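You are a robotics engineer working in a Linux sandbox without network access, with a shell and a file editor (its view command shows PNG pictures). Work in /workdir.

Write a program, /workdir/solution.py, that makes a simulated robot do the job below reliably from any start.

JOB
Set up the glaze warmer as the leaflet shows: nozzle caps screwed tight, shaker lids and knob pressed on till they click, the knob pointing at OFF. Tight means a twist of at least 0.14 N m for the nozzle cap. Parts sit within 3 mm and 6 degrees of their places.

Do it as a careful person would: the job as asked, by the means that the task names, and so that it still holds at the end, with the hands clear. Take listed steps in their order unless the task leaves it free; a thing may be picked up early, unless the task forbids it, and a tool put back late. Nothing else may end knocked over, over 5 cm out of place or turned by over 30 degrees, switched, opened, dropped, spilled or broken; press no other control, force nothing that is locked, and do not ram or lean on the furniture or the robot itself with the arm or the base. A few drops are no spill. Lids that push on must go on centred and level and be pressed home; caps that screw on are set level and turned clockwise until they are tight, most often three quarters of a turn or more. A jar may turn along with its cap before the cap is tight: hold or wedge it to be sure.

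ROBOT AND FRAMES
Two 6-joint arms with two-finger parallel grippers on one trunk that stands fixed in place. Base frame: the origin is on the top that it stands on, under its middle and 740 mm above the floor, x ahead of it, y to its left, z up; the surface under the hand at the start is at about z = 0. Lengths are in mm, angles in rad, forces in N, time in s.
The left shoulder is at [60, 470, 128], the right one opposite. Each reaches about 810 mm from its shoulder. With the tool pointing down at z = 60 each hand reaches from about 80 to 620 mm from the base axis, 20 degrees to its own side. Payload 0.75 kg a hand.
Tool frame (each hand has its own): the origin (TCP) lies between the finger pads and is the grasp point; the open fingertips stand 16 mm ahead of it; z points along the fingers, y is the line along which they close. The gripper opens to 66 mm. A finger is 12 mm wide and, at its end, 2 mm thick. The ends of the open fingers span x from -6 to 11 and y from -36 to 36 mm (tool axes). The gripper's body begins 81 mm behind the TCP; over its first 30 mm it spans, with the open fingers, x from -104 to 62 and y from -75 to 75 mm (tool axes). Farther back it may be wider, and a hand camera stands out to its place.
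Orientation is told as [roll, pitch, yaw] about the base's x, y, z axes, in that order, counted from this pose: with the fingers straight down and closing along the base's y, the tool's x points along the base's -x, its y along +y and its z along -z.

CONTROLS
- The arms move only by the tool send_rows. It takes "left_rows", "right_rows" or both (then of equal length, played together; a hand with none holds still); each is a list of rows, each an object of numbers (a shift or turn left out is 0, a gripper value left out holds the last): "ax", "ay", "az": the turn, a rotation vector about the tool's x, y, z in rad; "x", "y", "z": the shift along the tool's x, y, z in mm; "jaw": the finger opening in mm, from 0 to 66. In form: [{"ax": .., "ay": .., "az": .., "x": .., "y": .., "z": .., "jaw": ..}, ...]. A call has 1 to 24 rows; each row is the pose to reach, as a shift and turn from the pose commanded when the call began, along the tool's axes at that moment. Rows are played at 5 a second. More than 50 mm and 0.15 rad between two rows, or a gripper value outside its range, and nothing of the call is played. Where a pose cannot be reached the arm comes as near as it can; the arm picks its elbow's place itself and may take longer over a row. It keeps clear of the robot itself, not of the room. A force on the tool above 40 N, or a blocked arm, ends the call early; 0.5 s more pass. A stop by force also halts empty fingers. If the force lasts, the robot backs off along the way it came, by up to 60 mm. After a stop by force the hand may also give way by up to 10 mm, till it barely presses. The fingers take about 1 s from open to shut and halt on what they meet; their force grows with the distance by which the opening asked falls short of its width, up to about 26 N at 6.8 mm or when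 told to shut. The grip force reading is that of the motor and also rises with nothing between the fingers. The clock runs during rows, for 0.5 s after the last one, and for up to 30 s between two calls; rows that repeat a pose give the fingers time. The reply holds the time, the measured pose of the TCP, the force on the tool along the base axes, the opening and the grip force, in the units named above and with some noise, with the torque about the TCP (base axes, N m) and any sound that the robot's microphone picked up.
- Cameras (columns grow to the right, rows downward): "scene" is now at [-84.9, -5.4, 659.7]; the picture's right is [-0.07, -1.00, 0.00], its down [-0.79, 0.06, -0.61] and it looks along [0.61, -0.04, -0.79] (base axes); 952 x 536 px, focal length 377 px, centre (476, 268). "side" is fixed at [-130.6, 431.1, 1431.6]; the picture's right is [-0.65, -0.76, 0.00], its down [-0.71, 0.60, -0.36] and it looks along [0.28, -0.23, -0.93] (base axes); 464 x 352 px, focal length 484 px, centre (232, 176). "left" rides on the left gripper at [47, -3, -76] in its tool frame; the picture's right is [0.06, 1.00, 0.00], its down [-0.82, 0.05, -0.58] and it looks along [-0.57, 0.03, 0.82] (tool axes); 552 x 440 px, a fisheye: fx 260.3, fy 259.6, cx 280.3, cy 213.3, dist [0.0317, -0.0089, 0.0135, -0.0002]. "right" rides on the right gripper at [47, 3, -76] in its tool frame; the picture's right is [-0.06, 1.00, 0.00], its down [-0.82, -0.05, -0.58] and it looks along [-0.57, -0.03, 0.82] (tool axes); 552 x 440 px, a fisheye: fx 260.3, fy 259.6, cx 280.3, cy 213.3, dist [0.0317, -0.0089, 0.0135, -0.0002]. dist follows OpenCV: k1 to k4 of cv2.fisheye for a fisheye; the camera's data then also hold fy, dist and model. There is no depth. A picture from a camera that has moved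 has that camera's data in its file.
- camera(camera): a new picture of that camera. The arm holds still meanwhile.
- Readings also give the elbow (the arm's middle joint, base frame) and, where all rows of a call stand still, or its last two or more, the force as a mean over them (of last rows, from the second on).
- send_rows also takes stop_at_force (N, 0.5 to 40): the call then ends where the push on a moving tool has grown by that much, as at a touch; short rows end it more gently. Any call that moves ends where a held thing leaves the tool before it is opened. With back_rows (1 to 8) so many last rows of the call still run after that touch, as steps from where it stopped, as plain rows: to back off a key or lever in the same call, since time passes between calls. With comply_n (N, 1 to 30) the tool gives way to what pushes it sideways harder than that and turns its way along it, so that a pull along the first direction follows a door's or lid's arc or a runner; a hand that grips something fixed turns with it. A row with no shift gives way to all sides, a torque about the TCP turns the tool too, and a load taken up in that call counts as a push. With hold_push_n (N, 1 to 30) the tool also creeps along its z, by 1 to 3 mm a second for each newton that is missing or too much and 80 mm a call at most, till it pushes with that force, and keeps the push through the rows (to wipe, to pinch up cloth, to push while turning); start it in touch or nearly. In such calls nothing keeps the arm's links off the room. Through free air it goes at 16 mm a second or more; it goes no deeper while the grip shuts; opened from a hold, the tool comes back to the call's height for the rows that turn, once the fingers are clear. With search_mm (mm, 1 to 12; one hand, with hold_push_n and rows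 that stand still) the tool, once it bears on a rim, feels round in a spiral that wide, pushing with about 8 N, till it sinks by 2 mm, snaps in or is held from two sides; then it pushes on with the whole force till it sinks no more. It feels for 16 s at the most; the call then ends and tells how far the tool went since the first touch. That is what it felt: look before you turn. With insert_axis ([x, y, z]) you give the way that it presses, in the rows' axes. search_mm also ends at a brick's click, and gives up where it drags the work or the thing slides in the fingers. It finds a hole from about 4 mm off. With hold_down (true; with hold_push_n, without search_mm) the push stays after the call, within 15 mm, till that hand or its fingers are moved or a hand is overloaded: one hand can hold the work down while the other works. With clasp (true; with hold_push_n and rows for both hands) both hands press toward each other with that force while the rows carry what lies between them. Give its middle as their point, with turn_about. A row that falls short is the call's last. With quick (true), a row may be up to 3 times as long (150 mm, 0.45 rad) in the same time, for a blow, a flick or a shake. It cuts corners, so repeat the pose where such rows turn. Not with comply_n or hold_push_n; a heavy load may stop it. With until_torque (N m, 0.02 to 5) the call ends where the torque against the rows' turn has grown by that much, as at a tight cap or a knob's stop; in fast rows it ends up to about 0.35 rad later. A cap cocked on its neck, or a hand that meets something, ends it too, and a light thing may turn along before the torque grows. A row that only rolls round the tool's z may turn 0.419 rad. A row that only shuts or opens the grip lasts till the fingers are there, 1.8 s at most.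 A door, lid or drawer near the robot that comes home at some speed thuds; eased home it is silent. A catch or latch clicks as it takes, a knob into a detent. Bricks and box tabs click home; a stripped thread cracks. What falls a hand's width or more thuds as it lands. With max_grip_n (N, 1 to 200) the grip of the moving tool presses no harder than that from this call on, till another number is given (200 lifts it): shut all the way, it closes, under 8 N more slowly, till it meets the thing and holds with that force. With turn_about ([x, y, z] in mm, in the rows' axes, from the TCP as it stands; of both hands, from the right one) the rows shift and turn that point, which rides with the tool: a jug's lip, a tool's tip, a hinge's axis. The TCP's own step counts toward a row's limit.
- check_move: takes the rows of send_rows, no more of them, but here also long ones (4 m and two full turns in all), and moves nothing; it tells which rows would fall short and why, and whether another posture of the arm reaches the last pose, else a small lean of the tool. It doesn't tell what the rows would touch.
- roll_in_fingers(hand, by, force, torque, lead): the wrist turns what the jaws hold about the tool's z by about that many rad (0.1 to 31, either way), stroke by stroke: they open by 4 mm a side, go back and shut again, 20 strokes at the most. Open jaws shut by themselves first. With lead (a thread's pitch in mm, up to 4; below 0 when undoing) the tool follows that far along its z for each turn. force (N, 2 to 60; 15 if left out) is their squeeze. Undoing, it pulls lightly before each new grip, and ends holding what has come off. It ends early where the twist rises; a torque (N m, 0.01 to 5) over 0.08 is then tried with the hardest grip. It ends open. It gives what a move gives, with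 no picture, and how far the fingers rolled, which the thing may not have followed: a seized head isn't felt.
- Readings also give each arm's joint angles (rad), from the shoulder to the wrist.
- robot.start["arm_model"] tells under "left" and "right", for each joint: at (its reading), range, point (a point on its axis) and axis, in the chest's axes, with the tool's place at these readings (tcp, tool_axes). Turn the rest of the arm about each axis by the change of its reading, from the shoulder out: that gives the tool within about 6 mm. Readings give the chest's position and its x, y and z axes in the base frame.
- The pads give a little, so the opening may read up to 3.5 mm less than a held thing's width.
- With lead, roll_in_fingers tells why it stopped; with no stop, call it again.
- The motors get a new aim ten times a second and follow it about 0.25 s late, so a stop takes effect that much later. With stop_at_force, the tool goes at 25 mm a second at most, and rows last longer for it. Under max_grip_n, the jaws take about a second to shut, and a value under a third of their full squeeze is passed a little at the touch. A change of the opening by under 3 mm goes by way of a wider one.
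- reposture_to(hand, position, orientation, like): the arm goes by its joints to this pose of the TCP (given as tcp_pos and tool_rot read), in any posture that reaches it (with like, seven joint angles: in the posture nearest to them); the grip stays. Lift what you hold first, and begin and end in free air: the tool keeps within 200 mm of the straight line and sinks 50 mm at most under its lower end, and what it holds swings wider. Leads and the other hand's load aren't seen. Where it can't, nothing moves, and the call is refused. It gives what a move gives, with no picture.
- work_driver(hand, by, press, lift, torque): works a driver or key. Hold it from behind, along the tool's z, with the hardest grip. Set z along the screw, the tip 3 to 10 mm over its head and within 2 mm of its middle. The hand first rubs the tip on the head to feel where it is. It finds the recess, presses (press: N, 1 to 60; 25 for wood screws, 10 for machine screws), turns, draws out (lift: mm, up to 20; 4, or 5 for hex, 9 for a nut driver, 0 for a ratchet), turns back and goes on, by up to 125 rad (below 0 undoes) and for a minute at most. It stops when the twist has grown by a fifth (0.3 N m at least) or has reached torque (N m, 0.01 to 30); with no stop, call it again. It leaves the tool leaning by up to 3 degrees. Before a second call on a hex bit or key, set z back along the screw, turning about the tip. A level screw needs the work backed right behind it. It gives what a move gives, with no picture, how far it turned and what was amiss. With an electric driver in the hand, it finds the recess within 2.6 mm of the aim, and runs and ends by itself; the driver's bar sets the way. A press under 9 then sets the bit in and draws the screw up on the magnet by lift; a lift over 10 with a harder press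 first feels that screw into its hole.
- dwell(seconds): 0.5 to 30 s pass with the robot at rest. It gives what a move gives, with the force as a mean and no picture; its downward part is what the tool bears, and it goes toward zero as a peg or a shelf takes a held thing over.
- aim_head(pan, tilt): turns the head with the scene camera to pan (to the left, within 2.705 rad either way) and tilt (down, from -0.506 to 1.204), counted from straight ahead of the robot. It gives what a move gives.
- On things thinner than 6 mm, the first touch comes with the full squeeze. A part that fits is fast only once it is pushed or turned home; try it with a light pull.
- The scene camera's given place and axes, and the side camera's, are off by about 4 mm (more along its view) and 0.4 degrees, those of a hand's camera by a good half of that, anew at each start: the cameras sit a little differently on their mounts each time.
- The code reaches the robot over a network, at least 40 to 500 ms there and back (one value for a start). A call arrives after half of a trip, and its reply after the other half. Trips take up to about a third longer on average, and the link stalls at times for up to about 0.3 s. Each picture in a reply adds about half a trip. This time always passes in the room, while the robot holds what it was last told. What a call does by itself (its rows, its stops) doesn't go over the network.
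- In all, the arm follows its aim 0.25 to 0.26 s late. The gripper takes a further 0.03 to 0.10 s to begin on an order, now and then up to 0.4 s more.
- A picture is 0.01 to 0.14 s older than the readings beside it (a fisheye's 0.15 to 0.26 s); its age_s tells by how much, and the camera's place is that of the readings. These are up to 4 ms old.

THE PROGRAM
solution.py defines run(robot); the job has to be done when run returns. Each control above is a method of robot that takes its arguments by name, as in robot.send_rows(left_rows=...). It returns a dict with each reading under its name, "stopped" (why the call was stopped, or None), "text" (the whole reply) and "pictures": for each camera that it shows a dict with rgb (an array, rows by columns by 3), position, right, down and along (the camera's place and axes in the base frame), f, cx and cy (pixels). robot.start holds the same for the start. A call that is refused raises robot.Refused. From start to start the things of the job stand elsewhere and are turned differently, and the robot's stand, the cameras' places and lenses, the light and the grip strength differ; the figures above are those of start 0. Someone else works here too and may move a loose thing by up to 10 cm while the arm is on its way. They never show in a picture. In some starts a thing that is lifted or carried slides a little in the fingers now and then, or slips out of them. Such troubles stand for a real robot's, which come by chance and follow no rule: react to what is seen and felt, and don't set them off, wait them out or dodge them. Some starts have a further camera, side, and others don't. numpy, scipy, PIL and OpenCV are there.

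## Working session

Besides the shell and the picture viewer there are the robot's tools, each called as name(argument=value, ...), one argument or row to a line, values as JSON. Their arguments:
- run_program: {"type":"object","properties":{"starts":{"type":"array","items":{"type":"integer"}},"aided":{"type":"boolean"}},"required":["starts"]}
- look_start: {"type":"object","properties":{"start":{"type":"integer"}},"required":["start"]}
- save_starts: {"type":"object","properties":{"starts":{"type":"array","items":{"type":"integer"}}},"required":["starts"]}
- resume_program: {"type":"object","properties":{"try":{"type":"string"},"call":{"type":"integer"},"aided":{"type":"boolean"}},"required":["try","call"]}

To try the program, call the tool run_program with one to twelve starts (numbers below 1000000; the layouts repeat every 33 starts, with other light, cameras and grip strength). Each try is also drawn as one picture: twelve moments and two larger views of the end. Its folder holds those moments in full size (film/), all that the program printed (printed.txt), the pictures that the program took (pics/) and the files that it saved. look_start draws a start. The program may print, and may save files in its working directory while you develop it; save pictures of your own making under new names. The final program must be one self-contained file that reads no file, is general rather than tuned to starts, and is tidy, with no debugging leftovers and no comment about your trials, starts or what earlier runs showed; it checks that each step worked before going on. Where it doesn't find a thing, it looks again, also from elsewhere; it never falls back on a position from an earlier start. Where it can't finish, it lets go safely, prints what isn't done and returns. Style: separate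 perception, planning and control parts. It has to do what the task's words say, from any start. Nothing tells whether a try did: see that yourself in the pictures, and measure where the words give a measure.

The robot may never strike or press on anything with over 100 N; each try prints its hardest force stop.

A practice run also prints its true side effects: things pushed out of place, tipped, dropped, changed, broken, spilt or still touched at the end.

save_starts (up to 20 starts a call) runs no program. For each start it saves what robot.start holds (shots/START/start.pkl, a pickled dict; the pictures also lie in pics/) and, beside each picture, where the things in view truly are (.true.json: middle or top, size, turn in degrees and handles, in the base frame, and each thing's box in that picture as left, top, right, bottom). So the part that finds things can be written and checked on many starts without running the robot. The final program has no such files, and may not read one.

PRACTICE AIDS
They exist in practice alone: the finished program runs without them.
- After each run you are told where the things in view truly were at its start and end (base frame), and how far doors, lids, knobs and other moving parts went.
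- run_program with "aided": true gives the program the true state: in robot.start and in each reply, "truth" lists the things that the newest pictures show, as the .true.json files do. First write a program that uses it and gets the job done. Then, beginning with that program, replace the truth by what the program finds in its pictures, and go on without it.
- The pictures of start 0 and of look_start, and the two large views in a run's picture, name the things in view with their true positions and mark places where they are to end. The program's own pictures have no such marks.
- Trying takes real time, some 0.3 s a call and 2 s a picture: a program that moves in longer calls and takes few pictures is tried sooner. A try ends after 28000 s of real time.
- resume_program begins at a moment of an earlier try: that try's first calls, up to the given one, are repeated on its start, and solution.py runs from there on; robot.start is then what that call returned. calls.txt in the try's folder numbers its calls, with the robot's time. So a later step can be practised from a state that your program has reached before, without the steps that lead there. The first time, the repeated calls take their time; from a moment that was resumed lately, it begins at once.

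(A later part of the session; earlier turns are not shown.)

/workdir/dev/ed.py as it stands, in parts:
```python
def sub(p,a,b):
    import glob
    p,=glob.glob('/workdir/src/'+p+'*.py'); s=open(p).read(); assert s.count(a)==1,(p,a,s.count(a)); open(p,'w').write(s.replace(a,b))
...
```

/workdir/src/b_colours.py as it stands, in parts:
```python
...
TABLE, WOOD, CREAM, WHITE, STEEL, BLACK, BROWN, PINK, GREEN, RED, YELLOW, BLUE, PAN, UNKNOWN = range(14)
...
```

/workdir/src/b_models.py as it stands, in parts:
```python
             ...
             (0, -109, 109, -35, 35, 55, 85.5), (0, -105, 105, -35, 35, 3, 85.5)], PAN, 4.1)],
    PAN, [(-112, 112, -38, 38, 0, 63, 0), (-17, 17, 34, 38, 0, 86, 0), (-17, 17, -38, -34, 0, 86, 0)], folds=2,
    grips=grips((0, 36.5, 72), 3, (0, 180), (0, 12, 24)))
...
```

```bash
cd /workdir && cat src/h_control.py src/i_job.py dev/hook.py dev/exp.py dev/t.py dev/lib.py dev/make.py dev/ed.py
```

```text
# ======================================================================================
# Control: moving an arm
# ======================================================================================

class Setback(Exception):
    """Something didn't go as planned; the step is taken up again from what can be seen."""


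class Friction:
    """How far each joint's command has to lead for the joint to move: a sag, plus or minus a dead
    zone.  A small Kalman filter per joint follows both."""
    WIDTHS = np.array([3, 20, 10, 5, 7, 6]) * 1e-3

    def __init__(self):
        self.state = np.c_[np.zeros(6), self.WIDTHS]
        self.covariance = (0.3 * self.WIDTHS[:, None, None]) ** 2 * np.eye(2)

    def lead(self, directions):
        return self.state[:, 0] + directions * self.state[:, 1]

    def forget(self, share):
        self.covariance += share * (0.25 * self.WIDTHS[:, None, None]) ** 2 * np.diag([0.4, 1])

    def observe(self, joint, direction, lead):
        row = np.array([1, direction])
        gain = self.covariance[joint] @ row / (row @ self.covariance[joint] @ row + 0.0006 ** 2)
        self.state[joint] += gain * np.clip(lead - row @ self.state[joint], -self.WIDTHS[joint], self.WIDTHS[joint])
        self.state[joint, 1] = np.clip(self.state[joint, 1], 0, 2 * self.WIDTHS[joint])
        self.covariance[joint] -= np.outer(gain, row @ self.covariance[joint])


class Arm:
    """Drives one hand along paths of joint angles, making up for the friction of its joints."""

    def __init__(self, drives, hand):
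        self.drives, self.hand, self.chain = drives, hand, hand.chain
        self.friction = Friction()
        self.command = hand.joints.copy()

    def _paced(self, path, speed):
        """Postures along a path, one for each row: gently away, at `speed` mm a row, and gently in."""
        path = finely(np.vstack([self.hand.joints, path]), 0.01)
        tools = self.chain.forward(path)
        twists = np.array([twist_between(a, b) for a, b in zip(tools, tools[1:])])
        steps = np.maximum(length(twists[:, 3:]), 310 * length(twists[:, :3])) + 1e-6
        covered = np.cumsum(steps) - steps / 2
        times = np.r_[0, np.cumsum(steps / np.minimum(speed, 6 + 0.8 * np.minimum(covered, steps.sum() - covered)))]
        rows = np.linspace(0, times[-1], int(np.ceil(times[-1])) + 1)
        return np.array([np.interp(rows, times, angles) for angles in path.T]).T

    def leading(self, postures):
        """The commands under which the joints pass through these postures, starting from the first."""
        commands, command, last = [], self.command, postures[0]
        for posture in postures[1:]:
            moving = abs(posture - last) > 0.0005
            command = np.where(moving, posture + self.friction.lead(np.sign(posture - last)), command)
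            last = np.where(moving, posture, last)
            commands.append(command)
        return commands

    def send(self, commands, jaw=None, **options):
        """Plays joint commands as rows, with further rows between those that lie too far apart."""
        origin = last = self.chain.forward(self.command)
        rows = []
        for command in np.clip(commands, self.chain.LOW - 0.03, self.chain.HIGH + 0.02):
            step = twist_between(last, self.chain.forward(command))
            count = int(max(length(step[3:]) / 48.5, length(step[:3]) / 0.146)) + 1
            rows += list(np.linspace(rows[-1] if rows else self.command, command, count + 1)[1:])
            last = self.chain.forward(command)
        for batch in np.array_split(np.array(rows), -(-len(rows) // 24)):
            moves = inverse(origin) @ self.chain.forward(batch)
            values = [np.r_[move[:3, 3], turn_vector(move[:3, :3]), [jaw] if jaw is not None else []] for move in moves]
            self.command, origin = batch[-1], self.chain.forward(batch[-1])
            named = [dict(zip(("x", "y", "z", "ax", "ay", "az", "jaw"), row.tolist())) for row in values]
            reply = self.drives.call("send_rows", **{f"{self.hand.name}_rows": named}, **options)
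            if reply["stopped"]:
                break
        return reply

    def move(self, path, speed=44, jaw=None, free=True):
        """Follows a path of postures.  In `free` air the friction is learnt from how the joints end."""
        start, postures = self.hand.joints, self._paced(path, speed)
        commands = self.leading(postures)
        reply = self.send(commands + commands[-1:], jaw)
        if reply["stopped"]:
            raise Setback(reply["stopped"])
        self.friction.forget(0.02 + min(2 * length((postures[-1] - start)[1:5]), 1))
        for joint in range(6) if free else ():
            moved = np.flatnonzero(abs(postures[-1, joint] - postures[:, joint]) > 0.0005)
            if len(moved) and (abs(self.hand.joints - start)[joint] > 0.002 or np.ptp(postures[:, joint]) > 0.05):
                direction = np.sign(postures[-1, joint] - postures[moved[-1], joint])
                leg = np.flatnonzero(np.diff(postures[:, joint]) * direction < -0.0005)
                turning_point = postures[leg[-1] + 1 if len(leg) else 0, joint]
                if not len(leg) or abs(postures[-1, joint] - turning_point) > 0.6 * Friction.WIDTHS[joint]:
                    self.friction.observe(joint, direction, (self.command - self.hand.joints)[joint])
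        #D note('  mv', self.hand.name[0], len(postures), 'dq', (postures[-1]-start)*1e3, 'miss', (self.hand.joints-postures[-1])*1e3, 'lead', (self.command-self.hand.joints)*1e3)
        return reply

    def settle(self, tool, pivot, tolerance, turn_tolerance=0.8 * DEG, tries=4):
        """Brings the point `pivot` of the tool to its place in small steps, mostly with the wrist,
        whose joints stick least."""
        hand, wanted = self.hand, self.hand.tool_at(within_reach(self.hand, tool, pivot)) @ pose(position=pivot)
        weights = 1 / np.r_[[turn_tolerance] * 3, np.broadcast_to(tolerance, 3)]
        for _ in range(tries):
            here = hand.tool @ pose(position=pivot)
            miss = twist_between(here, wanted) * weights
            if abs(miss).max() < 1:
                return
            rows = self.chain.jacobian(hand.joints, here[:3, 3]) * weights[:, None]
            stuck = np.sign(self.command - hand.joints - self.friction.state[:, 0])
            choices = []
            for used in itertools.product((1, 0), repeat=6):
                step = np.linalg.solve((rows * used).T @ (rows * used) + np.eye(6) / 0.05 ** 2, (rows * used).T @ miss)
                slop = np.multiply(used, 0.0004 + 0.06 * Friction.WIDTHS * (step * stuck < 0))
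                choices.append((np.sum((rows @ step - miss) ** 2) + np.sum((rows * slop) ** 2), step))
            step = min(choices, key=lambda choice: choice[0])[1]
            if abs(step).max() < 0.0006:
                return
            self.move([hand.joints + step])

    def grip(self, gap, **options):
        reply = self.send([self.command] * 2, gap, **options)
        self.friction.forget(0.5)
        return reply


class Drives:
    """Passes calls on to the robot and keeps the hands' readings up to date."""

    def __init__(self, robot, world):
        self.robot, self.world = robot, world
        self.arms = {hand: Arm(self, hand) for hand in world.hands}

    def call(self, name, **arguments):
        reply = getattr(self.robot, name)(**arguments)
        for hand, arm in self.arms.items():
            hand.read(reply)
            if reply["stopped"]:
                arm.command = hand.joints.copy()
        return reply


# ======================================================================================
# The job
# ======================================================================================

PARKED = np.array([0.0, -0.45, 1.55, 0.0, 1.75, 0.0])


@dataclass(eq=False)
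class Seat:
    """Where a part belongs: at `offset` in its host's frame, which it enters `depth` higher up."""
    label: str
    kind: Kind
    host: Thing
    offset: np.ndarray
    depth: float
    part: Thing = None

    @property
    def pose(self):
        entry = self.host.pose @ shifted(self.offset, self.depth * Z)
        return pose(about(2, heading(entry[:3, 0])), entry[:3, 3] - self.depth * Z)

    def miss(self, place):
        """The twist that takes a part from this pose into the seat."""
        return twist_between(place, nearest_spin(self.kind, self.pose, place))


def seats_of(world):
    """The seats in the leaflet's order."""
    part = {thing.kind: thing for thing in world.parts}
    warmer, plate = world.warmer, part[PLATE]
    return [
        Seat("water insert", INSERT, warmer, pose(about(2, -np.pi / 2), (42, 0, 34)), 56),
        Seat("well plate", PLATE, part[INSERT], pose(position=(0, 0, 55)), 8),
        Seat("thermometer", THERMOMETER, plate, pose(position=(89, 0, -39)), 42),
        *[Seat(kind.name, kind, plate, pose(position=(x, 0, -52)), 55) for kind, x in zip(BOTTLES, (-75, -15, 45))],
        *[Seat(f"cap of the {kind.name}", CAP, part[kind], pose(position=(0, 0, 106)), 12) for kind in BOTTLES],
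        *[Seat(kind.name, kind, warmer, pose(position=(-53, y, DECK_TOP)), 11.5) for kind, y in zip(SHAKERS, (98, 38, -22))],
        *[Seat(f"lid of the {kind.name}", LID, part[kind], pose(position=(0, 0, 52)), 8) for kind in SHAKERS],
        Seat("heat knob", KNOB, warmer, pose(about(2, np.pi), (-44, -92, 45)), 10)]


class Job:
    def __init__(self, robot):
        self.world = World(robot.start)
        self.eyes, self.drives = Eyes(robot, self.world), Drives(robot, self.world)
        self.seats = seats_of(self.world)

    # ---- getting about

    def travel(self, hand, joints, jaw=None):
        path, lack = route(self.world, hand, joints, max(hand.gap, jaw or 0))
        #D note(' route', hand.name, 'lack %.1f' % lack, 'top %.0f' % hand.chain.forward(path)[:, 2, 3].max())
        self.drives.arms[hand].move(path, jaw=jaw)

    def slide(self, hand, tool, **options):
        return self.drives.arms[hand].move(straight(hand, hand.tool, tool)[1:], **options)

    def park(self, hand):
        if abs(hand.joints - PARKED).max() > 0.1:
            self.travel(hand, PARKED, FULL_GAP)

    def viewpoint(self, hand, target, distance, lean=0.3):
        """The posture in which a hand's camera has the target well above the fingertips."""
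        rotation = about(2, heading(target - hand.chain.shoulder)) @ about(1, -lean) @ DOWN
        sight = hand.mount[:3, 3] + distance * unit([-0.2, 0, 1])
        return within_reach(hand, pose(rotation, target - rotation @ sight), sight)

    def survey(self):
        world = self.world
        for hand, arm in self.drives.arms.items():
            arm.move([np.r_[hand.joints[0], PARKED[1:5], hand.joints[5]], PARKED], jaw=FULL_GAP)
        self.drives.call("aim_head", pan=0.0, tilt=1.02)
        pictures = [self.eyes.overview()]
        for hand in world.hands:
            side = -hand.chain.sense
            targets = [carry(world.warmer.pose, point) for point in ((-60, 140 * side, 0), (140, 170 * side, 0), (170, 400 * side, 0))]
            for target in targets + [np.array([210, 380 * side, 0])]:
                self.drives.arms[hand].move([self.viewpoint(hand, target, 330)])
                pictures.append(self.eyes.look(hand, calibrate=target is targets[0]))
            self.drives.arms[hand].move([PARKED])
        self.eyes.search(pictures, world.parts)
        #D for p in world.parts: note('found', p.kind.name, p.known, p.centre, '%.0f' % (tilt_of(p.pose)/DEG))

    # ---- taking and leaving parts

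    def take(self, part, transfer):
        hand, arm, planned = transfer.hand, self.drives.arms[transfer.hand], part.pose
        room = Room(self.world, hand, without=[part])
        openings = [min(transfer.width + extra, FULL_GAP) for extra in (22, 16, 12, 9)]
        opening = min(openings, key=lambda gap: crowding(np.maximum(room.gaps(
            finger_cloud(round(gap)), (planned @ transfer.grip)[None]), 0.5), 8).sum() - 0.1 * gap)
        self.park(self.world.other(hand))
        self.travel(hand, within_reach(hand, planned @ transfer.grip @ pose(position=(0, 0, -65))), opening)
        for short in (6, 0):
            self.eyes.look(hand, [part])
            change = twist_between(planned, nearest_spin(part.kind, part.pose, planned))
            if not part.known or length(change[:3]) > 20 * DEG or length(change[3:]) > 15:
                raise Setback(f"the {part.kind.name} is no longer where it was")
            part.pose = twisted(planned, change)
            self.slide(hand, part.pose @ transfer.grip @ pose(position=(0, 0, -short)), speed=20)
        arm.settle(part.pose @ transfer.grip, PINCH, 1.0, 1.5 * DEG, tries=2)
        #D note(' close', twist_between(np.eye(4), inverse(hand.tool) @ part.pose @ transfer.grip)/UN)
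        arm.grip(0)
        #D note(' gap', hand.gap, transfer.width)
        if abs(hand.gap + 1.5 - transfer.width) > 4:
            raise Setback(f"the fingers missed the {part.kind.name}")
        hand.load, hand.hold, part.seated = part, inverse(transfer.grip), False
        self.slide(hand, shifted(hand.tool, 18 * Z), speed=15)
        self.watch_load(hand)

    def watch_load(self, hand, focus=()):
        self.eyes.look(hand, focus)
        if hand.load.support < 0.3:
            raise Setback(f"the {hand.load.kind.name} is no longer in the fingers")

    def bring(self, transfer, height):
        """Carries the load to some height above where it is to be left, and returns that pose."""
        hand, stop = transfer.hand, transfer.stop
        place = nearest_spin(hand.load.kind, stop.pose if stop.arrival is None else stop.arrival, transfer.release @ hand.hold)
        self.travel(hand, within_reach(hand, shifted(place, height * Z) @ inverse(hand.hold), hand.hold[:3, 3]))
        return place

    def let_go(self, hand, place):
        """Opens the fingers, draws them back, and expects the load at `place`."""
        part = hand.load
        self.drives.arms[hand].grip(min(hand.gap + 11, FULL_GAP))
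        hand.load, part.pose = None, place
        self.slide(hand, hand.tool @ pose(position=(0, 0, -55)), speed=20)

    def set_down(self, transfer):
        hand, part = transfer.hand, transfer.hand.load
        place = self.bring(transfer, 15)
        self.watch_load(hand)
        self.slide(hand, shifted(place, -1.5 * Z) @ inverse(hand.hold), speed=8, free=False)
        self.let_go(hand, self.world.nearest_rest(part.kind, hand.tool @ hand.hold))
        part.doubt = spread([0.1 * DEG, 0.1 * DEG, 3 * DEG], [3, 3, 0.15])
        self.eyes.look(hand, [part])

    def aim(self, hand, seat, like, height, offset):
        """Holds the load still `height` above the seat, shifted by `offset`, by what the camera sees."""
        for attempt in range(5):
            self.watch_load(hand, [seat.host] if seat.host.seated else [])
            target = shifted(nearest_spin(seat.kind, seat.pose, like), offset + height * Z)
            miss = twist_between(hand.tool @ hand.hold, target)
            #D note(' aim', miss/UN)
            if length(miss[3:5]) < 0.45 and abs(miss[5]) < 1.5 and length(miss[:3]) * seat.kind.radius < 0.8:
                return
            tool = target @ inverse(hand.hold)
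            if length(miss[3:]) > 4:
                self.slide(hand, tool, speed=10)
            self.drives.arms[hand].settle(tool, hand.hold[:3, 3], [0.3, 0.3, 1.0], 0.45 / seat.kind.radius)

    def mount(self, seat, transfer):
        hand, part = transfer.hand, transfer.hand.load
        like = self.bring(transfer, seat.depth + (38 if seat.kind is PLATE else 18))
        for attempt in range(7):
            self.aim(hand, seat, like, seat.depth + 3, about(2, 2.4 * attempt)[0] * 0.6 * np.sqrt(attempt))
            target = shifted(hand.tool, -9 * Z)
            self.slide(hand, target, speed=4, free=False)
            #D note(' peck', twist_between(target, hand.tool)/UN, 'miss', seat.miss(hand.tool @ hand.hold)/UN)
            #D self.watch_load(hand); note(' seen', seat.miss(hand.tool @ hand.hold)/UN)
            if hand.tool[2, 3] - target[2, 3] < 3 or seat.kind.squat:
                break
            self.slide(hand, shifted(target, 9 * Z), speed=8, free=False)
        else:
            raise Setback(f"the {part.kind.name} doesn't go in")
        self.slide(hand, shifted(hand.tool, (seat.miss(hand.tool @ hand.hold)[5] - 2) * Z), speed=8, free=False)
        #D self.watch_load(hand); note(' down', seat.miss(hand.tool @ hand.hold)/UN)
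        #D experiment(self, hand, seat)
        self.let_go(hand, seat.pose)
        part.seated, part.doubt = True, spread(1.5 * DEG, 1.5)
        self.eyes.look(hand, [part])
        #D note(' SEATED', seat.label, seat.miss(part.pose)/UN)
        seat.part = part

    def fill(self, seat):
        while seat.part is None:
            parts = [part for part in self.world.parts if part.kind is seat.kind and not part.seated]
            if not any(part.known for part in parts):
                for hand in self.world.hands:
                    self.park(hand)
                self.eyes.search([self.eyes.overview()], parts)
            part = max(parts, key=lambda part: (part.known, part.centre[1]))
            if not part.known:
                raise Setback(f"the {part.kind.name} isn't to be seen")
            goal = Stop(seat.pose, depth=seat.depth, strictness=30 if seat.kind is CAP else 1 if seat.kind is THERMOMETER else 4)
            transfer = Planner(self.world, part).transfer(goal)
            if transfer is None:
                raise Setback(f"no way to bring the {part.kind.name}")
            #D note('PLAN', seat.label, transfer.hand.name, 'final' if transfer.stop is goal else transfer.stop.pose[:3, 3], 'cost %.1f' % transfer.cost, 'lean %.0f %.0f' % (180-tilt_of(part.pose @ transfer.grip)/DEG, 180-tilt_of(transfer.release)/DEG), part.centre)
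            self.take(part, transfer)
            if transfer.stop is goal:
                self.mount(seat, transfer)
            else:
                self.set_down(transfer)

    def recover(self):
        for hand in self.world.hands:
            if hand.load:
                hand.load.known = False
                self.let_go(hand, hand.tool @ hand.hold)

    def run(self):
        self.survey()
        for seat in self.seats:
            #D if not wanted(seat): continue
            for _ in range(3):
                try:
                    self.fill(seat)
                    break
                except Setback as setback:
                    print(setback)
                    self.recover()
        for hand in self.world.hands:
            self.park(hand)


def run(robot):
    Job(robot).run()

# ---------------- development hook
import pickle,time,traceback,builtins,os
cv2.setNumThreads(1)
np.set_printoptions(precision=1,suppress=True,linewidth=250,floatmode='fixed')
UN=np.r_[DEG,DEG,DEG,1,1,1]
class DEV: log=[]; snaps=[]; clock=0; t0=time.time(); out=None; truth={}; start=None; n=0; npic=0; wait=0; job=None
def note(*a):
    if DEV.out: builtins.print(f'{DEV.n} {DEV.clock:.0f}',*a,file=DEV.out,flush=True)
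def print(*a): note('PRINT',*a); builtins.print(*a)
class Proxy:
    def __init__(s,r): s.r=r; s.start=r.start; s.Refused=r.Refused
    def __getattr__(s,n):
        def f(**k):
            t=time.time(); r=getattr(s.r,n)(**k); DEV.wait+=time.time()-t; DEV.n+=1; DEV.clock=r.get('clock',DEV.clock); DEV.npic+=bool(r['pictures'])
            DEV.log.append((n,k,{**r,'pictures':{c:{a:b for a,b in d.items() if a!='rgb'} for c,d in r['pictures'].items()}})); DEV.last=r
            extra=[l for l in r['text'].split('\n') if l and not l.startswith(('clock','left_','right_','chest','head pan','taken','left joints allow','right joints allow'))]
            if extra: note('TEXT',n,' | '.join(extra))
            return r
        return f
def true_of(part):
    W=DEV.job.world; c=[t for t in DEV.last.get('truth',[]) if t['name'].split()[-1]==part.kind.name.split()[-1]]
    if not c or DEV.origin is None: return ''
    me=carry(inverse(W.warmer.pose),part.centre); t=min(c,key=lambda t:length(me+DEV.origin-t['centre']))
    return f"{part.kind.name} true {np.subtract(t['centre'],DEV.origin)} tilt {t['tilt']} yaw {t['yaw']} est-true {me+DEV.origin-t['centre']} tilt {tilt_of(part.pose)/DEG:.1f}"
_look=Eyes.look
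def look(s,hand,focus=(),**k):
    p=_look(s,hand,focus,**k); W=s.world
    if hand.load: hand.load.pose=hand.tool@hand.hold
    for x in ([hand.load] if hand.load else focus): note('   pic',DEV.npic,true_of(x))
    DEV.snaps.append(dict(n=DEV.n,npic=DEV.npic,cam=hand.name,pose=p.pose,doubt=p.doubt,joints=hand.joints,gap=hand.gap,mount=hand.mount,warmer=W.warmer.pose,leaflet=W.leaflet.pose,load=W.parts.index(hand.load) if hand.load else None,focus=[W.parts.index(x) for x in focus],parts=[(x.pose,x.known,x.seated) for x in W.parts]))
    return p
Eyes.look=look
def run(robot):
    DEV.out=open('notes.txt','w'); DEV.start=STARTS.get(tuple(robot.start['left_tcp_pos']))
    pl=[t['centre'] for t in robot.start.get('truth',[]) if t['name']=='well plate']; DEV.origin=np.array([pl[0][0]-45,pl[0][1]-285,0]) if pl else None
    DEV.log.append(('start',{},{**robot.start,'pictures':{c:{a:b for a,b in d.items() if a!='rgb'} for c,d in robot.start['pictures'].items()}}))
    try: DEV.job=Job(Proxy(robot)); DEV.job.run()
    except Exception: print(traceback.format_exc()[-900:])
    finally:
        pickle.dump((DEV.log,DEV.snaps),open('log.pkl','wb')); print(f'real {time.time()-DEV.t0:.0f} waiting {DEV.wait:.0f} calls {DEV.n} pics {DEV.npic} clock {DEV.clock}')
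def wanted(seat):
    back=seat.kind in (INSERT,PLATE,THERMOMETER) or 'pandan' in seat.label
    return back if DEV.start in (8,13) else seat.kind in (*SHAKERS[1:],KNOB) or seat.label in('lid of the yellow shaker','lid of the blue shaker')
def experiment(job,hand,seat):
    arm=job.drives.arms[hand]; h=hand.name
    def st(tag,r): note(' EXP',tag,'miss',seat.miss(hand.tool@hand.hold)/UN,'F',r[h+'_force'],'T',r[h+'_torque'],'lead',(arm.command-hand.joints)*1e3,'gap',hand.gap,r[h+'_gripper_force'])
    if seat.kind in (LID,KNOB):
        J=hand.chain.jacobian(hand.joints); d=np.linalg.solve(J,np.r_[0,0,0,0,0,-1.])
        for i in range(6):
            r=arm.send([arm.command+4*d]*2); st('press%d'%i,r)
            if 'click' in r['text'] or r['stopped']: break
        job.watch_load(hand); st('after',r)
        arm.send([hand.joints+arm.friction.state[:,0]]*2)
    if seat.kind is CAP:
        for i in range(3):
            r=job.drives.call('roll_in_fingers',hand=h,by=7,force=20,torque=0.2,lead=3); st('roll',r); job.watch_load(hand) if 0 else None
            if r['stopped'] or 'tight' in r['text'] or 'twist' in r['text']: break
_sv=Job.survey
def survey(s):
    _sv(s)
    for hand,arm in s.drives.arms.items():
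        T=hand.chain.forward(arm.command); q=hand.joints; c=DEV.clock
        try:
            s.drives.call('reposture_to',hand=hand.name,position=T[:3,3].tolist(),orientation=Rotation.from_matrix(T[:3,:3]@DOWN).as_euler('xyz').tolist(),like=np.insert(arm.command,2,0).tolist())
            note('REPOSTURE',DEV.clock-c,(hand.joints-q)*1e3,(arm.command-hand.joints)*1e3)
        except Exception as e: note('REPOSTURE',e)
Job.survey=survey
src=open('/workdir/dev/det.py').read().split("    o=''\n    for p in W.parts")[0]; sys_argv=1
import sys; sys.argv=['x','33']; exec(src)
for h in W.hands: h.joints=PARKED.copy(); print(h.chain.forward(PARKED)[:3,3],h.chain.forward(np.r_[0,TUCKED,0])[:3,3])
J=Job.__new__(Job); J.world=W
for hand in W.hands:
    side=-hand.chain.sense
    for t in [carry(W.warmer.pose, point) for point in ((-60, 140 * side, 0), (140, 170 * side, 0), (170, 400 * side, 0))]+[np.array([210,380*side,0])]:
        q=J.viewpoint(hand,t,330); print(q,hand.tool_at(q)[:3,3],Room(W,hand).least_gap(q[None],66))
for seat in seats_of(W):
    part=max([p for p in W.parts if p.kind is seat.kind and not p.seated],key=lambda p:p.centre[1])
    for i in range(4):
        t=time.time(); goal=Stop(seat.pose,depth=seat.depth,strictness=30 if seat.kind is CAP else 1 if seat.kind is THERMOMETER else 4); T=Planner(W,part).transfer(goal); t1=time.time()
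        if T is None: print(seat.label,'NONE'); break
        h=T.hand; h.joints=within_reach(h,shifted(part.pose@T.grip,18*Z)); h.load=part; h.hold=inverse(T.grip); path,lack=route(W,h,within_reach(h,shifted(T.release,(T.stop.depth+18)*Z)),T.width); h.load=None; h.joints=PARKED.copy()
        print(seat.label,T.hand.name,'final' if T.stop is goal else T.stop.pose[:3,3],'cost %.1f'%T.cost,'lean %.0f %.0f'%(180-tilt_of(part.pose@T.grip)/DEG,180-tilt_of(T.release)/DEG),'t %.1f %.1f'%(t1-t,time.time()-t1),'lack %.0f top %.0f'%(lack,h.chain.forward(path)[:,2,3].max()))
        part.pose=T.stop.pose
        if T.stop is goal: break
    part.pose=seat.pose; part.seated=True
import pickle,time,glob,sys
sys.path.insert(0,'/workdir/dev')
from mont import mont
for _f in sorted(glob.glob('/workdir/src/*.py')): exec(compile(open(_f).read(),_f,'exec'))
np.set_printoptions(precision=2,suppress=True,linewidth=200)
def tool_pose(r,h):
    a=r[h+'_tool_rot']; return pose(turn(Z*a[2])@turn(Y*a[1])@turn(X*a[0])@DOWN,r[h+'_tcp_pos'])
def draw(pic,bodies,s=2,col=(255,0,255)):
    im=cv2.resize(pic.rgb[...,::-1],None,fx=s,fy=s,interpolation=cv2.INTER_CUBIC)
    for b in bodies:
        c=Contour(pic,b,bodies,2000)
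        if len(c):
            for u in c.trace()[0]: cv2.circle(im,tuple(np.rint((u+.5)*s*16-8).astype(int)),8,col,-1,cv2.LINE_AA,4)
    cs,_=cv2.findContours(cv2.resize(pic.valid.astype('u1'),im.shape[1::-1],interpolation=0),cv2.RETR_LIST,cv2.CHAIN_APPROX_NONE); cv2.drawContours(im,cs,-1,(255,128,0),1)
    return im
NAMES={'water insert':INSERT,'well plate':PLATE,'dial thermometer':THERMOMETER,'nozzle cap':CAP,'shaker lid':LID,'heat knob':KNOB,**{k.name.replace(' ',' glaze '):k for k in BOTTLES},**{k.name.replace(' ',' sugar '):k for k in SHAKERS}}
def versus(part,truth):
    c=[t for t in truth if NAMES.get(t['name']) is part.kind]
    if not c: return None
    t=min(c,key=lambda t:length(part.centre-t['centre']))
    yaw=wrapped(heading(part.pose[:3,0])/DEG-t['yaw']+90*(part.kind is KNOB),360/part.kind.folds) if part.kind.folds<9 and t['tilt']<20 else 0
    return np.r_[part.centre-t['centre'],tilt_of(part.pose)/DEG-t['tilt'],yaw],t
import glob,re,sys,pickle,json,os
s=''.join(open(f).read() for f in sorted(glob.glob('/workdir/src/*.py')))
if sys.argv[1:]:
    if not os.path.exists('/workdir/dev/starts.txt'): open('/workdir/dev/starts.txt','w').write(repr({tuple(pickle.load(open(f'/workdir/shots/{k}/start.pkl','rb'))['left_tcp_pos']):k for k in range(40)}))
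    s=s.replace('#D ','')+'\nSTARTS='+open('/workdir/dev/starts.txt').read()+open('/workdir/dev/hook.py').read()+open('/workdir/dev/exp.py').read()
else: s=re.sub(r'(?m)^ *#D .*\n','',s)
open('/workdir/solution.py','w').write(s); compile(s,'solution.py','exec'); print(len(s.split('\n')),'lines')
def sub(p,a,b):
    import glob
    p,=glob.glob('/workdir/src/'+p+'*.py'); s=open(p).read(); assert s.count(a)==1,(p,a,s.count(a)); open(p,'w').write(s.replace(a,b))
def between(p,a,b,new):
    import glob
    p,=glob.glob('/workdir/src/'+p+'*.py'); s=open(p).read(); assert s.count(a)==1,(p,a,s.count(a)); i=s.index(a); j=s.index(b,i+1) if b else len(s); open(p,'w').write(s[:i]+new+s[j:])
```

```bash
cd /workdir && cat src/e_search.py
```

```text
# ======================================================================================
# Perception: finding things in pictures
# ======================================================================================

RANDOM = np.random.default_rng(1)
SEARCH_AREA = lattice(np.arange(-60, 760, 4), np.arange(-800, 800, 4), [0])


def edge_directions(picture, *blurs):
    """Per pixel, how clearly an edge runs there, as a vector at twice the angle of its normal."""
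    image = cv2.GaussianBlur(picture.contrast, (0, 0), 0.7)
    across, down = (cv2.Sobel(image, -1, *order) / (8 * image[..., :1]) for order in ((1, 0), (0, 1)))
    a, b, c = ((first * second).sum(2) for first, second in ((across, across), (across, down), (down, down)))
    energy = a + c
    strength = picture.valid / (0.5 * energy + cv2.GaussianBlur(energy, (0, 0), 2.5) + (0.5 * EDGE_SLOPE) ** 2)
    sharp = np.dstack([(a - c) * strength, 2 * b * strength])
    return [cv2.GaussianBlur(sharp, (0, 0), blur) * np.float32(np.hypot(blur, 1.2) / 2) for blur in blurs]


def doubled(normals):
    """Unit vectors at twice the angle."""
    across, down = normals[..., 0], normals[..., 1]
    return np.stack([across ** 2 - down ** 2, 2 * across * down], axis=-1)


def best_twist(picture, bodies, scenery, doubt):
    """The twist of a camera, within `doubt`, after which the bodies' contours best run along edges."""
    contours = [Contour(picture, body, scenery, 150 if body.kind is WARMER else 20 + 100 // len(bodies)) for body in bodies]
    contours = [contour for contour in contours if len(contour)]
    if not contours:
        return np.zeros(6)
    points = np.vstack([carry(contour.body.pose, contour.points) for contour in contours]) - picture.eye
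    weights = np.concatenate([contour.extent for contour in contours])
    wanted = doubled(np.vstack([contour.normals for contour in contours])) * weights[:, None] / (weights.sum() + 100)
    directions, root = edge_directions(picture, 2.5)[0], np.linalg.cholesky(doubt)
    draws = 1.3 * RANDOM.normal(size=(1000, 6)) * RANDOM.choice([0.4, 1], (1000, 1))
    for width in (0.35, 0.2, 0.1, 0):
        twists = draws @ root.T
        moved = np.float32(points - twists[:, None, 3:]) @ np.float32(turn(twists[:, :3]) @ picture.pose[:3, :3])
        scores = (sample(directions, picture.image_of(moved)) * wanted).sum((1, 2)) - 0.001 * (draws ** 2).sum(1)
        draws = np.repeat(draws[np.argsort(-scores)[:15]], 15, axis=0) + width * RANDOM.normal(size=(225, 6))
    return root @ draws[0]


class Aspects:
    """How a kind of thing looks from all round: sample points of its skin and of its contours."""
    HEIGHTS, ANGLES = np.linspace(-0.995, 0.995, 200), 2.399963 * np.arange(200)
    DIRECTIONS = np.c_[np.sqrt(1 - HEIGHTS ** 2) * np.cos(ANGLES), np.sqrt(1 - HEIGHTS ** 2) * np.sin(ANGLES), HEIGHTS]

    def __init__(self, kind):
        self.kind, self.body = kind, Body(kind.solids, np.eye(4))
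        shape = len(self.DIRECTIONS), int(30 + kind.radius * 0.6)
        self.skin, self.edges, self.tangents = np.zeros((3, *shape, 3), np.float32)
        self.materials, self.areas = np.zeros(shape, int), np.zeros(shape[0])

    def toward(self, eyes):
        """The numbers of the aspects that are seen from these places in the thing's frame."""
        numbers = ((eyes - self.kind.centre) @ self.DIRECTIONS.T).argmax(1)
        for number in np.unique(numbers[self.areas[numbers] == 0]):
            self._draw(number)
        return numbers

    def _draw(self, number):
        kind, direction, count = self.kind, self.DIRECTIONS[number], self.skin.shape[1]
        eye = kind.centre + direction * (200 + kind.radius * 1.5)
        screen = kind.radius * (2 * (np.outer(np.arange(12 * count), [0.754878, 0.569840]) % 1) - 1)
        rays = unit(kind.centre + screen @ turn(swing(Z, direction))[:, :2].T - eye)
        points, spans = self.body.outline(eye)
        sight = unit(points - eye)
        aside = unit(cross(sight, spans))
        depth, materials = cast([self.body], eye, np.r_[rays, sight, unit(points + aside - eye), unit(points - aside - eye)])
        hits = np.flatnonzero(materials[:len(rays)] >= 0)
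        chosen = np.resize(hits, count)
        self.skin[number], self.materials[number] = eye + rays[chosen] * depth[chosen, None], materials[chosen]
        self.areas[number] = 4 * kind.radius ** 2 * len(hits) / len(rays)
        _, left, right = materials[len(rays):].reshape(3, -1)
        shown = depth[len(rays):len(rays) + len(points)] > length(points - eye) - 1.5
        extent = np.cumsum(shown * length(cross(sight, spans)) * np.where(left == right, 0.3, 1))
        chosen = np.searchsorted(extent, (np.arange(count) + 0.5) * extent[-1] / count)
        self.edges[number], self.tangents[number] = points[chosen], unit(spans[chosen])


aspects_of = functools.cache(Aspects)


class Evidence:
    """What a picture shows beyond the bodies that are accounted for."""

    def __init__(self, picture, bodies, elsewhere=UNKNOWN):
        self.picture = picture
        columns, rows = (np.arange(0.5, size, 2) for size in picture.size)
        self.rays = picture.rays(lattice(rows, columns)[:, ::-1])
        self.depth = np.full((len(rows), len(columns)), np.inf)
        self.materials = np.full(self.depth.shape, elsewhere)
        self.directions = edge_directions(picture, 3.5, 2, 1)
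        self.account_for(bodies)

    def account_for(self, bodies):
        depth, materials = (image.reshape(self.depth.shape) for image in cast(bodies, self.picture.eye, self.rays))
        nearer = depth < self.depth
        self.depth[nearer], self.materials[nearer] = depth[nearer], materials[nearer]
        self.expected = np.full(self.picture.valid.shape, -9, np.float32)
        for material in np.unique(self.materials):
            zone = cv2.resize(cv2.dilate(np.uint8(self.materials == material), disc(1)), tuple(self.picture.size)) > 0
            self.expected[zone] = np.maximum(self.expected[zone], PALETTE.log[self.picture.colours[zone], material])

    def odds(self, material):
        """Per pixel, the log odds that it shows this material instead of what is expected."""
        return np.clip(PALETTE.log[self.picture.colours, material] - self.expected, -3, 3) * self.picture.valid

    def heat(self, material, places):
        """The log odds for a material round each place, and whether the place is in view."""
        _, row, column, seen = self._spots(carry(inverse(self.picture.pose), places).astype(np.float32))
        return np.array([seen * cv2.blur(np.maximum(self.odds(material), -1), (5, 5))[row, column], seen])

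    def weigh(self, kind, poses, sharpness):
        """For each pose: the weight of what is in view of the thing, and times that weight the mean
        log odds of its colours and the mean strength of its edges."""
        picture, aspects, result = self.picture, aspects_of(kind), np.zeros((3, len(poses)))
        middles = picture.project(carry(poses, kind.centre))
        near = np.flatnonzero(np.all((middles > -kind.radius) & (middles < picture.size + kind.radius), axis=1))
        if not len(near):
            return result
        local = (inverse(picture.pose) @ poses[near]).astype(np.float32)
        numbers = aspects.toward(-np.einsum("nij,ni->nj", local[:, :3, :3], local[:, :3, 3]))
        points = carry(local, aspects.skin[numbers])
        _, row, column, seen = self._spots(points)
        odds = PALETTE.log[picture.colours[row, column], aspects.materials[numbers]] - self.expected[row, column]
        size = aspects.areas[numbers] * picture.focal[0] / np.maximum(length(points[:, 0]), 100)
        result[:2, near] = size * seen.mean(1), size * (seen * np.clip(odds, -3, 3)).mean(1)
        pixels, _, _, seen = self._spots(carry(local, aspects.edges[numbers]))
        along = unit(picture.image_of(carry(local, aspects.edges[numbers] + aspects.tangents[numbers])) - pixels)
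        strength = -(sample(self.directions[sharpness], pixels) * doubled(along)).sum(-1)
        result[2, near] = result[0, near] * (seen * np.maximum(strength, -0.1)).sum(1) / (seen.sum(1) + 2)
        return result

    def overflow(self, contour):
        """The share of a silhouette beyond which the thing's colour goes on, unaccounted for."""
        piece, side = np.nonzero(contour.materials < 0)
        beyond = contour.pixels[piece] + contour.normals[piece] * (9 * side - 4.5)[:, None]
        odds = PALETTE.log[nearest(self.picture.colours, beyond), contour.body.kind.colour] - nearest(self.expected, beyond)
        return np.sum((odds > 1.5) & self.picture.shows(beyond)) / (len(piece) + 1)

    def _spots(self, points):
        """Where points of the camera's frame show, and whether they are in plain view."""
        picture = self.picture
        pixels = picture.image_of(points)
        column, row = (np.clip(pixels[..., k] + 0.5, 0, picture.size[k] - 1).astype(int) for k in range(2))
        inside = (column > 0) & (row > 0) & (column < picture.size[0] - 1) & (row < picture.size[1] - 1)
        return pixels, row, column, inside & picture.valid[row, column] & (length(points) < self.depth[row // 2, column // 2] + 5)


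@dataclass(eq=False)
class Sighting:
    """A thing as it may lie: how much of the pictures it explains, how well its colours suit on
    average, and the share of its contours that lie on edges."""
    thing: Thing
    score: float
    suits: float
    support: float

    @property
    def merit(self):
        return self.score * self.support ** 3

    def reaches(self, standard):
        return self.suits > 0 and self.support + 0.08 * min(self.suits - 2, 0) > standard


class Search:
    """Finds things in a set of pictures by trying poses and comparing colours, then edges."""

    def __init__(self, world, views):
        self.world, self.views = world, views

    def _scores(self, kind, poses, sharpness=2):
        weight, colours, edges = sum(view.weigh(kind, poses, sharpness) for view in self.views)
        return np.maximum(colours + 0.3 * weight, 0) * (0.05 + np.maximum(edges, 0) / (weight + 50)) ** (1 + sharpness / 2)

    def _likely_places(self, kind, count, near, within):
        """Places above the table at which the pictures agree on the kind's colour, unaccounted for."""
        places = SEARCH_AREA[length((SEARCH_AREA - near)[:, :2]) < within]
        heights = {round(self.world.lowered(kind, pose(rest, -1e4 * X))[2] @ np.r_[kind.centre, 1], -1) for rest in kind.rests}
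        places = np.vstack([places + (self.world.ground(places) + height)[:, None] * Z for height in heights])
        heat, weight = sum(view.heat(kind.colour, places) for view in self.views)
        weights = np.maximum(heat / (weight + 0.7) - 0.15, 0) ** 2
        if not weights.any():
            return places[:0]
        cells = np.unique(places[:, :2] // (2 * kind.radius) @ [1, 1000], return_inverse=True)[1]
        weights = weights / (np.bincount(cells, weights)[cells] + 3) ** 0.7
        return places[RANDOM.choice(len(places), count, p=weights / weights.sum())] + RANDOM.normal(size=(count, 3)) * 2

    def _scattered(self, kind, places):
        """Random resting poses with some part of the thing at each place; on a step, most lean downhill."""
        rests = np.array(kind.rests)[RANDOM.integers(len(kind.rests), size=len(places))]
        rotations = about(2, RANDOM.uniform(-np.pi, np.pi, len(places))) @ rests
        anchors = (RANDOM.choice(kind.outside, len(places)) - kind.centre) * RANDOM.random((len(places), 1))
        middles = places - np.einsum("nij,nj->ni", rotations, anchors)
        points = carry(pose(rotations), kind.outside[:32] - kind.centre)
        ground = self.world.ground(points + middles[:, None])
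        uphill = unit(np.einsum("ni,nij->nj", ground - ground.mean(1, keepdims=True), points) * [1, 1, 0])
        angles = np.maximum(RANDOM.uniform(-0.4, 1, (len(places), 1)), 0) * 17 / kind.radius
        rotations = turn(cross(uphill, Z) * angles) @ rotations
        return self.world.lowered(kind, pose(rotations, middles - rotations @ kind.centre))

    def _jittered(self, kind, poses, width):
        widths = width * RANDOM.choice([0.4, 1, 2.5], (len(poses), 1))
        turns = RANDOM.normal(size=(len(poses), 3)) * widths * min(0.5, 15 / kind.radius)
        turns[RANDOM.random(len(poses)) < 0.6, :2] = 0
        turns[RANDOM.random(len(poses)) < 0.1] = np.pi * Z
        rotations = turn(turns) @ poses[:, :3, :3]
        middles = carry(poses, kind.centre) + RANDOM.normal(size=turns.shape) * widths * (2.5 + 0.07 * kind.radius)
        return self.world.lowered(kind, pose(rotations, middles - rotations @ kind.centre))

    def _climb(self, kind, crowds):
        """The best pose near each crowd of poses, with its score."""
        for sharpness, width, keep in ((0, 1, 10), (0, 0.8, 8), (1, 0.5, 6), (1, 0.3, 4), (2, 0.15, 3), (2, 0, 1)):
            scores = self._scores(kind, crowds.reshape(-1, 4, 4), sharpness).reshape(crowds.shape[:2])
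            best = crowds[np.arange(len(crowds))[:, None], np.argsort(-scores, axis=1)[:, :keep]]
            young = np.repeat(best, 14, axis=1)
            crowds = np.concatenate([best, self._jittered(kind, young.reshape(-1, 4, 4), width).reshape(young.shape)], 1)
        return crowds[:, 0], scores.max(1)

    def sightings(self, kind, count, near, within):
        """The likeliest poses of such a thing at up to `count` places."""
        places = self._likely_places(kind, 3000 if within > 200 else 1500, near, within)
        if not len(places):
            return []
        poses = self._scattered(kind, places)
        middles, scores, crowds = carry(poses, kind.centre), self._scores(kind, poses, 0), []
        least = 0.1 * scores.max()
        while len(crowds) < count * len(kind.rests) and scores.max() > least:
            first = scores.argmax()
            close = np.flatnonzero((length(middles - middles[first]) < min(1.2 * kind.radius, 45))
                                   & (poses[:, 2, :3] @ poses[first, 2, :3] > 0.8))
            best = poses[np.resize(close[np.argsort(-scores[close])], 12)]
            crowds.append(np.r_[best, self._jittered(kind, np.repeat(best, 10, axis=0), 1)])
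            scores[close] = 0
        if not crowds:
            return []
        poses, scores = self._climb(kind, np.array(crowds))
        return [self.examine(kind, poses[k]) for k in np.argsort(-scores)[:count] if scores[k] > 0.15 * scores.max()]

    def examine(self, kind, place):
        """Fits a thing to the edges from about this pose on, both lying flat and propped up."""
        flat, propped = Thing(kind, self.world.nearest_rest(kind, place)), Thing(kind, place)
        propped.doubt = spread(12 * DEG, 8)
        self._fit(propped, (3, 2, 1.2), [(propped, self._touching)])
        rest = self.world.nearest_rest(kind, propped.pose)
        flat.pose = max(flat.pose, rest, key=lambda choice: self._scores(kind, choice[None], 1)[0])
        flat.doubt = spread([0.1 * DEG, 0.1 * DEG, 12 * DEG], [8, 8, 0.15])
        self._fit(flat, (3, 2, 1.2))
        flat, propped = self.rate(flat), self.rate(propped)
        slant = length(twist_between(rest, propped.thing.pose)[:3])
        on_step = np.ptp(self.world.ground(carry(propped.thing.pose, kind.outside))) > 0
        propped.support -= (0.02 if on_step else 0.06 + 0.2 * slant) + 0.5 * max(slant - 0.75, 0)
        return propped if propped.support > flat.support else flat

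    def _touching(self, thing):
        points = carry(thing.pose, thing.kind.outside)
        gaps = points[:, 2] - self.world.ground(points)
        return np.r_[cross(points[gaps.argmin()] - thing.pose[:3, 3], Z), Z] / 1.5, gaps.min() / 1.5

    def _views_of(self, thing):
        points = carry(thing.pose, thing.kind.outside)
        return [view for view in self.views if view.picture.shows(view.picture.project(points)).mean() > 0.25]

    def _fit(self, thing, blurs, ties=()):
        fit([(view.picture, thing) for view in self._views_of(thing)], [thing], self.world.scenery(), blurs, ties)

    def rate(self, thing):
        total, weight = 0.0, 10.0
        for view in self._views_of(thing):
            contour = Contour(view.picture, thing, self.world.scenery())
            if len(contour):
                total += contour.extent.sum() * (contour.support() - 0.5 * view.overflow(contour))
                weight += contour.extent.sum()
        return self.rescored(Sighting(thing, 0, 0, total / weight))

    def rescored(self, sighting):
        thing = sighting.thing
        weight, score, _ = sum(view.weigh(thing.kind, thing.pose[None], 2)[:, 0] for view in self.views)
        return Sighting(thing, score, score / (weight + 20), sighting.support)

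    def is_free(self, thing):
        """Whether no known thing takes up the same room."""
        return all(min(box_distance(carry(inverse(a.pose) @ b.pose, b.kind.outside), box).min() for box in a.kind.bounds) > -6
                   for other in self.world.standing() if not other.seated for a, b in ((thing, other), (other, thing)))

    def find(self, parts, standard, near, within):
        """Gives missing parts the poses that explain the pictures best, the clearest first."""
        waiting = [part for part in parts if not part.known]
        kinds = [part.kind for part in waiting]
        rivals = [sighting for kind in dict.fromkeys(kinds)
                  for sighting in self.sightings(kind, kinds.count(kind) + 3, near, within)]
        while True:
            rivals = [rival for rival in rivals if rival.reaches(standard) and rival.thing.kind in kinds and self.is_free(rival.thing)]
            if not rivals:
                return
            best = max(rivals, key=lambda rival: rival.merit)
            part = waiting.pop(kinds.index(best.thing.kind))
            kinds.remove(part.kind)
            part.pose, part.known = best.thing.pose, True
            part.doubt = 2 * best.thing.doubt + spread([0, 0, 1 * DEG], [1, 1, 0])
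            for view in self.views:
                view.account_for([part])
            rivals = [self.rescored(rival) for rival in rivals if rival is not best]


def find_warmer(world, picture):
    """Finds the warmer with its board, and the leaflet, in a picture of the scene."""
    view = Evidence(picture, [world.robot], TABLE)
    wood = np.flatnonzero((view.odds(WOOD)[::2, ::2].ravel() > 2) & (view.rays[:, 2] < -0.5))
    if len(wood) < 500:
        return False
    middle = np.median(picture.eye - view.rays[wood] * picture.eye[2] / view.rays[wood, 2:], axis=0)
    draws = np.r_[middle[0] - 50, middle[1], 0] + RANDOM.normal(size=(1500, 3)) * [40, 90, 0.15]
    for width in (1, 0.5, 0.25, 0.12, 0):
        poses = pose(about(2, draws[:, 2]), draws * [1, 1, 0])
        best = np.argsort(-view.weigh(WARMER, poses, 0)[1])[:10]
        draws = np.repeat(draws[best], 20, axis=0) + width * RANDOM.normal(size=(200, 3)) * [12, 12, 0.03]
    warmer = world.warmer
    warmer.pose, warmer.doubt = poses[best[0]], spread([1e-4, 1e-4, 0.015], [10, 10, 0.01])
    arm = lever(picture.eye - warmer.pose[:3, 3])
    twist = best_twist(picture, [warmer], [], arm @ warmer.doubt @ arm.T)
    warmer.pose = picture.pose @ inverse(twisted(picture.pose, twist)) @ warmer.pose
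    fit([(picture, warmer)], [picture, warmer], [], (4, 3, 2, 1.4, 1))
    warmer.pose = pose(about(2, heading(warmer.pose[:3, 0])), warmer.pose[:3, 3] * [1, 1, 0])
    warmer.doubt = spread(1e-4, 1e-2)
    warmer.known = Contour(picture, warmer).support() > 0.3
    if warmer.known:
        find_leaflet(world, picture)
    return warmer.known


def find_leaflet(world, picture):
    leaflet, directions = world.leaflet, edge_directions(picture, 2)[0]
    leaflet.pose, leaflet.known = world.warmer.pose @ LEAFLET_POSE, True
    contour = Contour(picture, leaflet, [world.warmer], 100)
    poses = twisted(leaflet.pose, RANDOM.normal(size=(4000, 6)) * [0, 0, 0.03, 10, 30, 0])
    scores = sample(directions, picture.project(carry(poses, contour.points))) * doubled(contour.normals)
    leaflet.pose, leaflet.doubt = poses[scores.sum((1, 2)).argmax()], spread([1e-4, 1e-4, 0.02], [6, 6, 0.01])
    fit([(picture, leaflet)], [leaflet], [world.warmer], (3, 2, 1.2))
```

View /workdir/start0/pics/000_scene.png

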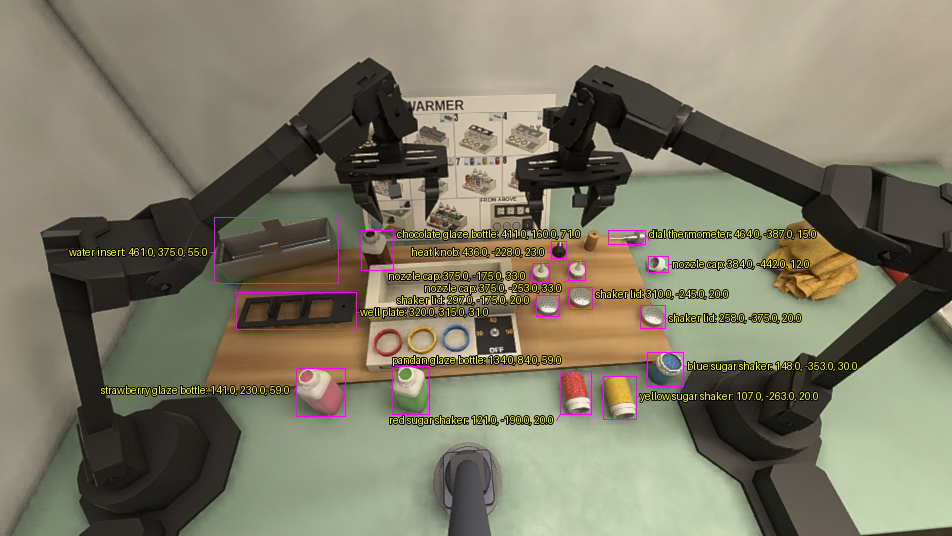

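```bash
cd /workdir && export OMP_NUM_THREADS=1 && python3 - <<'E'
import sys; sys.path.insert(0,'dev')
from ed import *
sub('b_models','''    PAN, [(-112, 112, -38, 38, 0, 63, 0), (-17, 17, 34, 38, 0, 86, 0), (-17, 17, -38, -34, 0, 86, 0)], folds=2,''','''    PAN, [(-111, 111, -37, 37, 0, 55, 0), (-111, 111, 35, 37, 0, 62, 0), (-111, 111, -37, -35, 0, 62, 0),
          (-111, -109, -37, 37, 0, 62, 0), (109, 111, -37, 37, 0, 62, 0), (-17, 17, 35, 37, 0, 86, 0),
          (-17, 17, -37, -35, 0, 86, 0)], folds=2,''')
E
python3 dev/t.py 2>&1 | tail -40; python3 dev/make.py dev
```

```text
   chocolat  | OK 20309 1.9 0.80 | x 6213 1.5 0.72
   strawber  | OK 12720 2.7 0.86 | x 11396 1.1 0.72 | x 3650 1.0 0.21 | x 4124 0.9 0.31
   yellow s  | OK 8937 2.5 0.70 | OK 8895 2.4 0.70 | x 5307 2.5 0.46 | x 3275 1.9 0.53
   thermome  | x 3136 1.8 0.47 | x 2795 2.3 0.18 | x 3016 2.2 0.23 | x 2680 2.1 0.21
33 [276.87  26.13] 0.16 [0.93 0.88 0.81 0.84 0.85 0.94 0.95] t 2.5 31.3
[308.02 469.9  368.9 ] [220.8 469.9 316.8]
[ 308.02 -470.1   368.9 ] [ 220.8 -470.1  316.8]
[ 1.07 -0.57  2.1   0.02  1.3  -0.07] [176.3  247.46 233.15] [25.]
[ 0.64 -0.2   1.81  0.01  1.24 -0.05] [345.27 253.06 233.15] [25.]
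[ 0.1  -0.4   1.98  0.    1.26 -0.05] [355.64 438.29 233.15] [25.]
[ 0.38 -1.16  2.31  0.05  1.69 -0.18] [132.9  428.07 233.15] [25.]
[ 1.14 -0.39  1.98  0.01  1.25  0.  ] [ 184.37 -198.29  232.08] [25.]
[ 0.74 -0.08  1.69  0.    1.24  0.02] [ 353.31 -207.35  232.08] [25.]
[ 0.23 -0.36  1.96  0.01  1.24  0.01] [ 361.26 -399.06  232.08] [25.]
[ 0.44 -1.15  2.32  0.04  1.67 -0.08] [ 134.58 -429.92  232.08] [25.]
water insert left final cost 0.1 lean 0 0 t 0.1 0.2 lack -3 top 260
well plate left final cost 0.8 lean 0 0 t 0.1 0.2 lack -3 top 189
thermometer right final cost 4.3 lean 42 45 t 0.1 0.3 lack -3 top 214
chocolate bottle left final cost 0.0 lean 0 0 t 0.1 0.2 lack -3 top 238
strawberry bottle left final cost 1.1 lean 0 0 t 0.1 0.2 lack -1 top 285
pandan bottle right final cost 0.0 lean 0 0 t 0.1 0.2 lack -2 top 284
cap of the chocolate bottle right [110. -80.   0.] cost 12.9 lean 0 0 t 1.7 0.2 lack -3 top 154
cap of the chocolate bottle left final cost 1.3 lean 0 0 t 0.2 0.2 lack -1 top 196
cap of the strawberry bottle right final cost 4.6 lean 7 7 t 0.1 0.2 lack -2 top 203
cap of the pandan bottle right [ 350. -340.   12.] cost 17.0 lean 42 47 t 16.2 0.2 lack -3 top 69
cap of the pandan bottle right final cost 1.3 lean 0 0 t 0.2 0.3 lack -1 top 197
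red shaker right final cost 9.4 lean 60 30 t 0.3 0.6 lack -3 top 311
yellow shaker right final cost 9.9 lean 45 45 t 0.2 0.4 lack -2 top 301
blue shaker right final cost 0.9 lean 0 0 t 0.2 0.5 lack -3 top 320
lid of the red shaker right final cost 4.5 lean 15 15 t 0.1 0.3 lack -3 top 245
lid of the yellow shaker right final cost 2.0 lean 0 0 t 0.1 0.3 lack -3 top 242
lid of the blue shaker right final cost 1.8 lean 0 0 t 0.1 0.2 lack -3 top 192
heat knob right final cost 0.3 lean 0 0 t 0.1 0.2 lack -3 top 196
2183 lines
```

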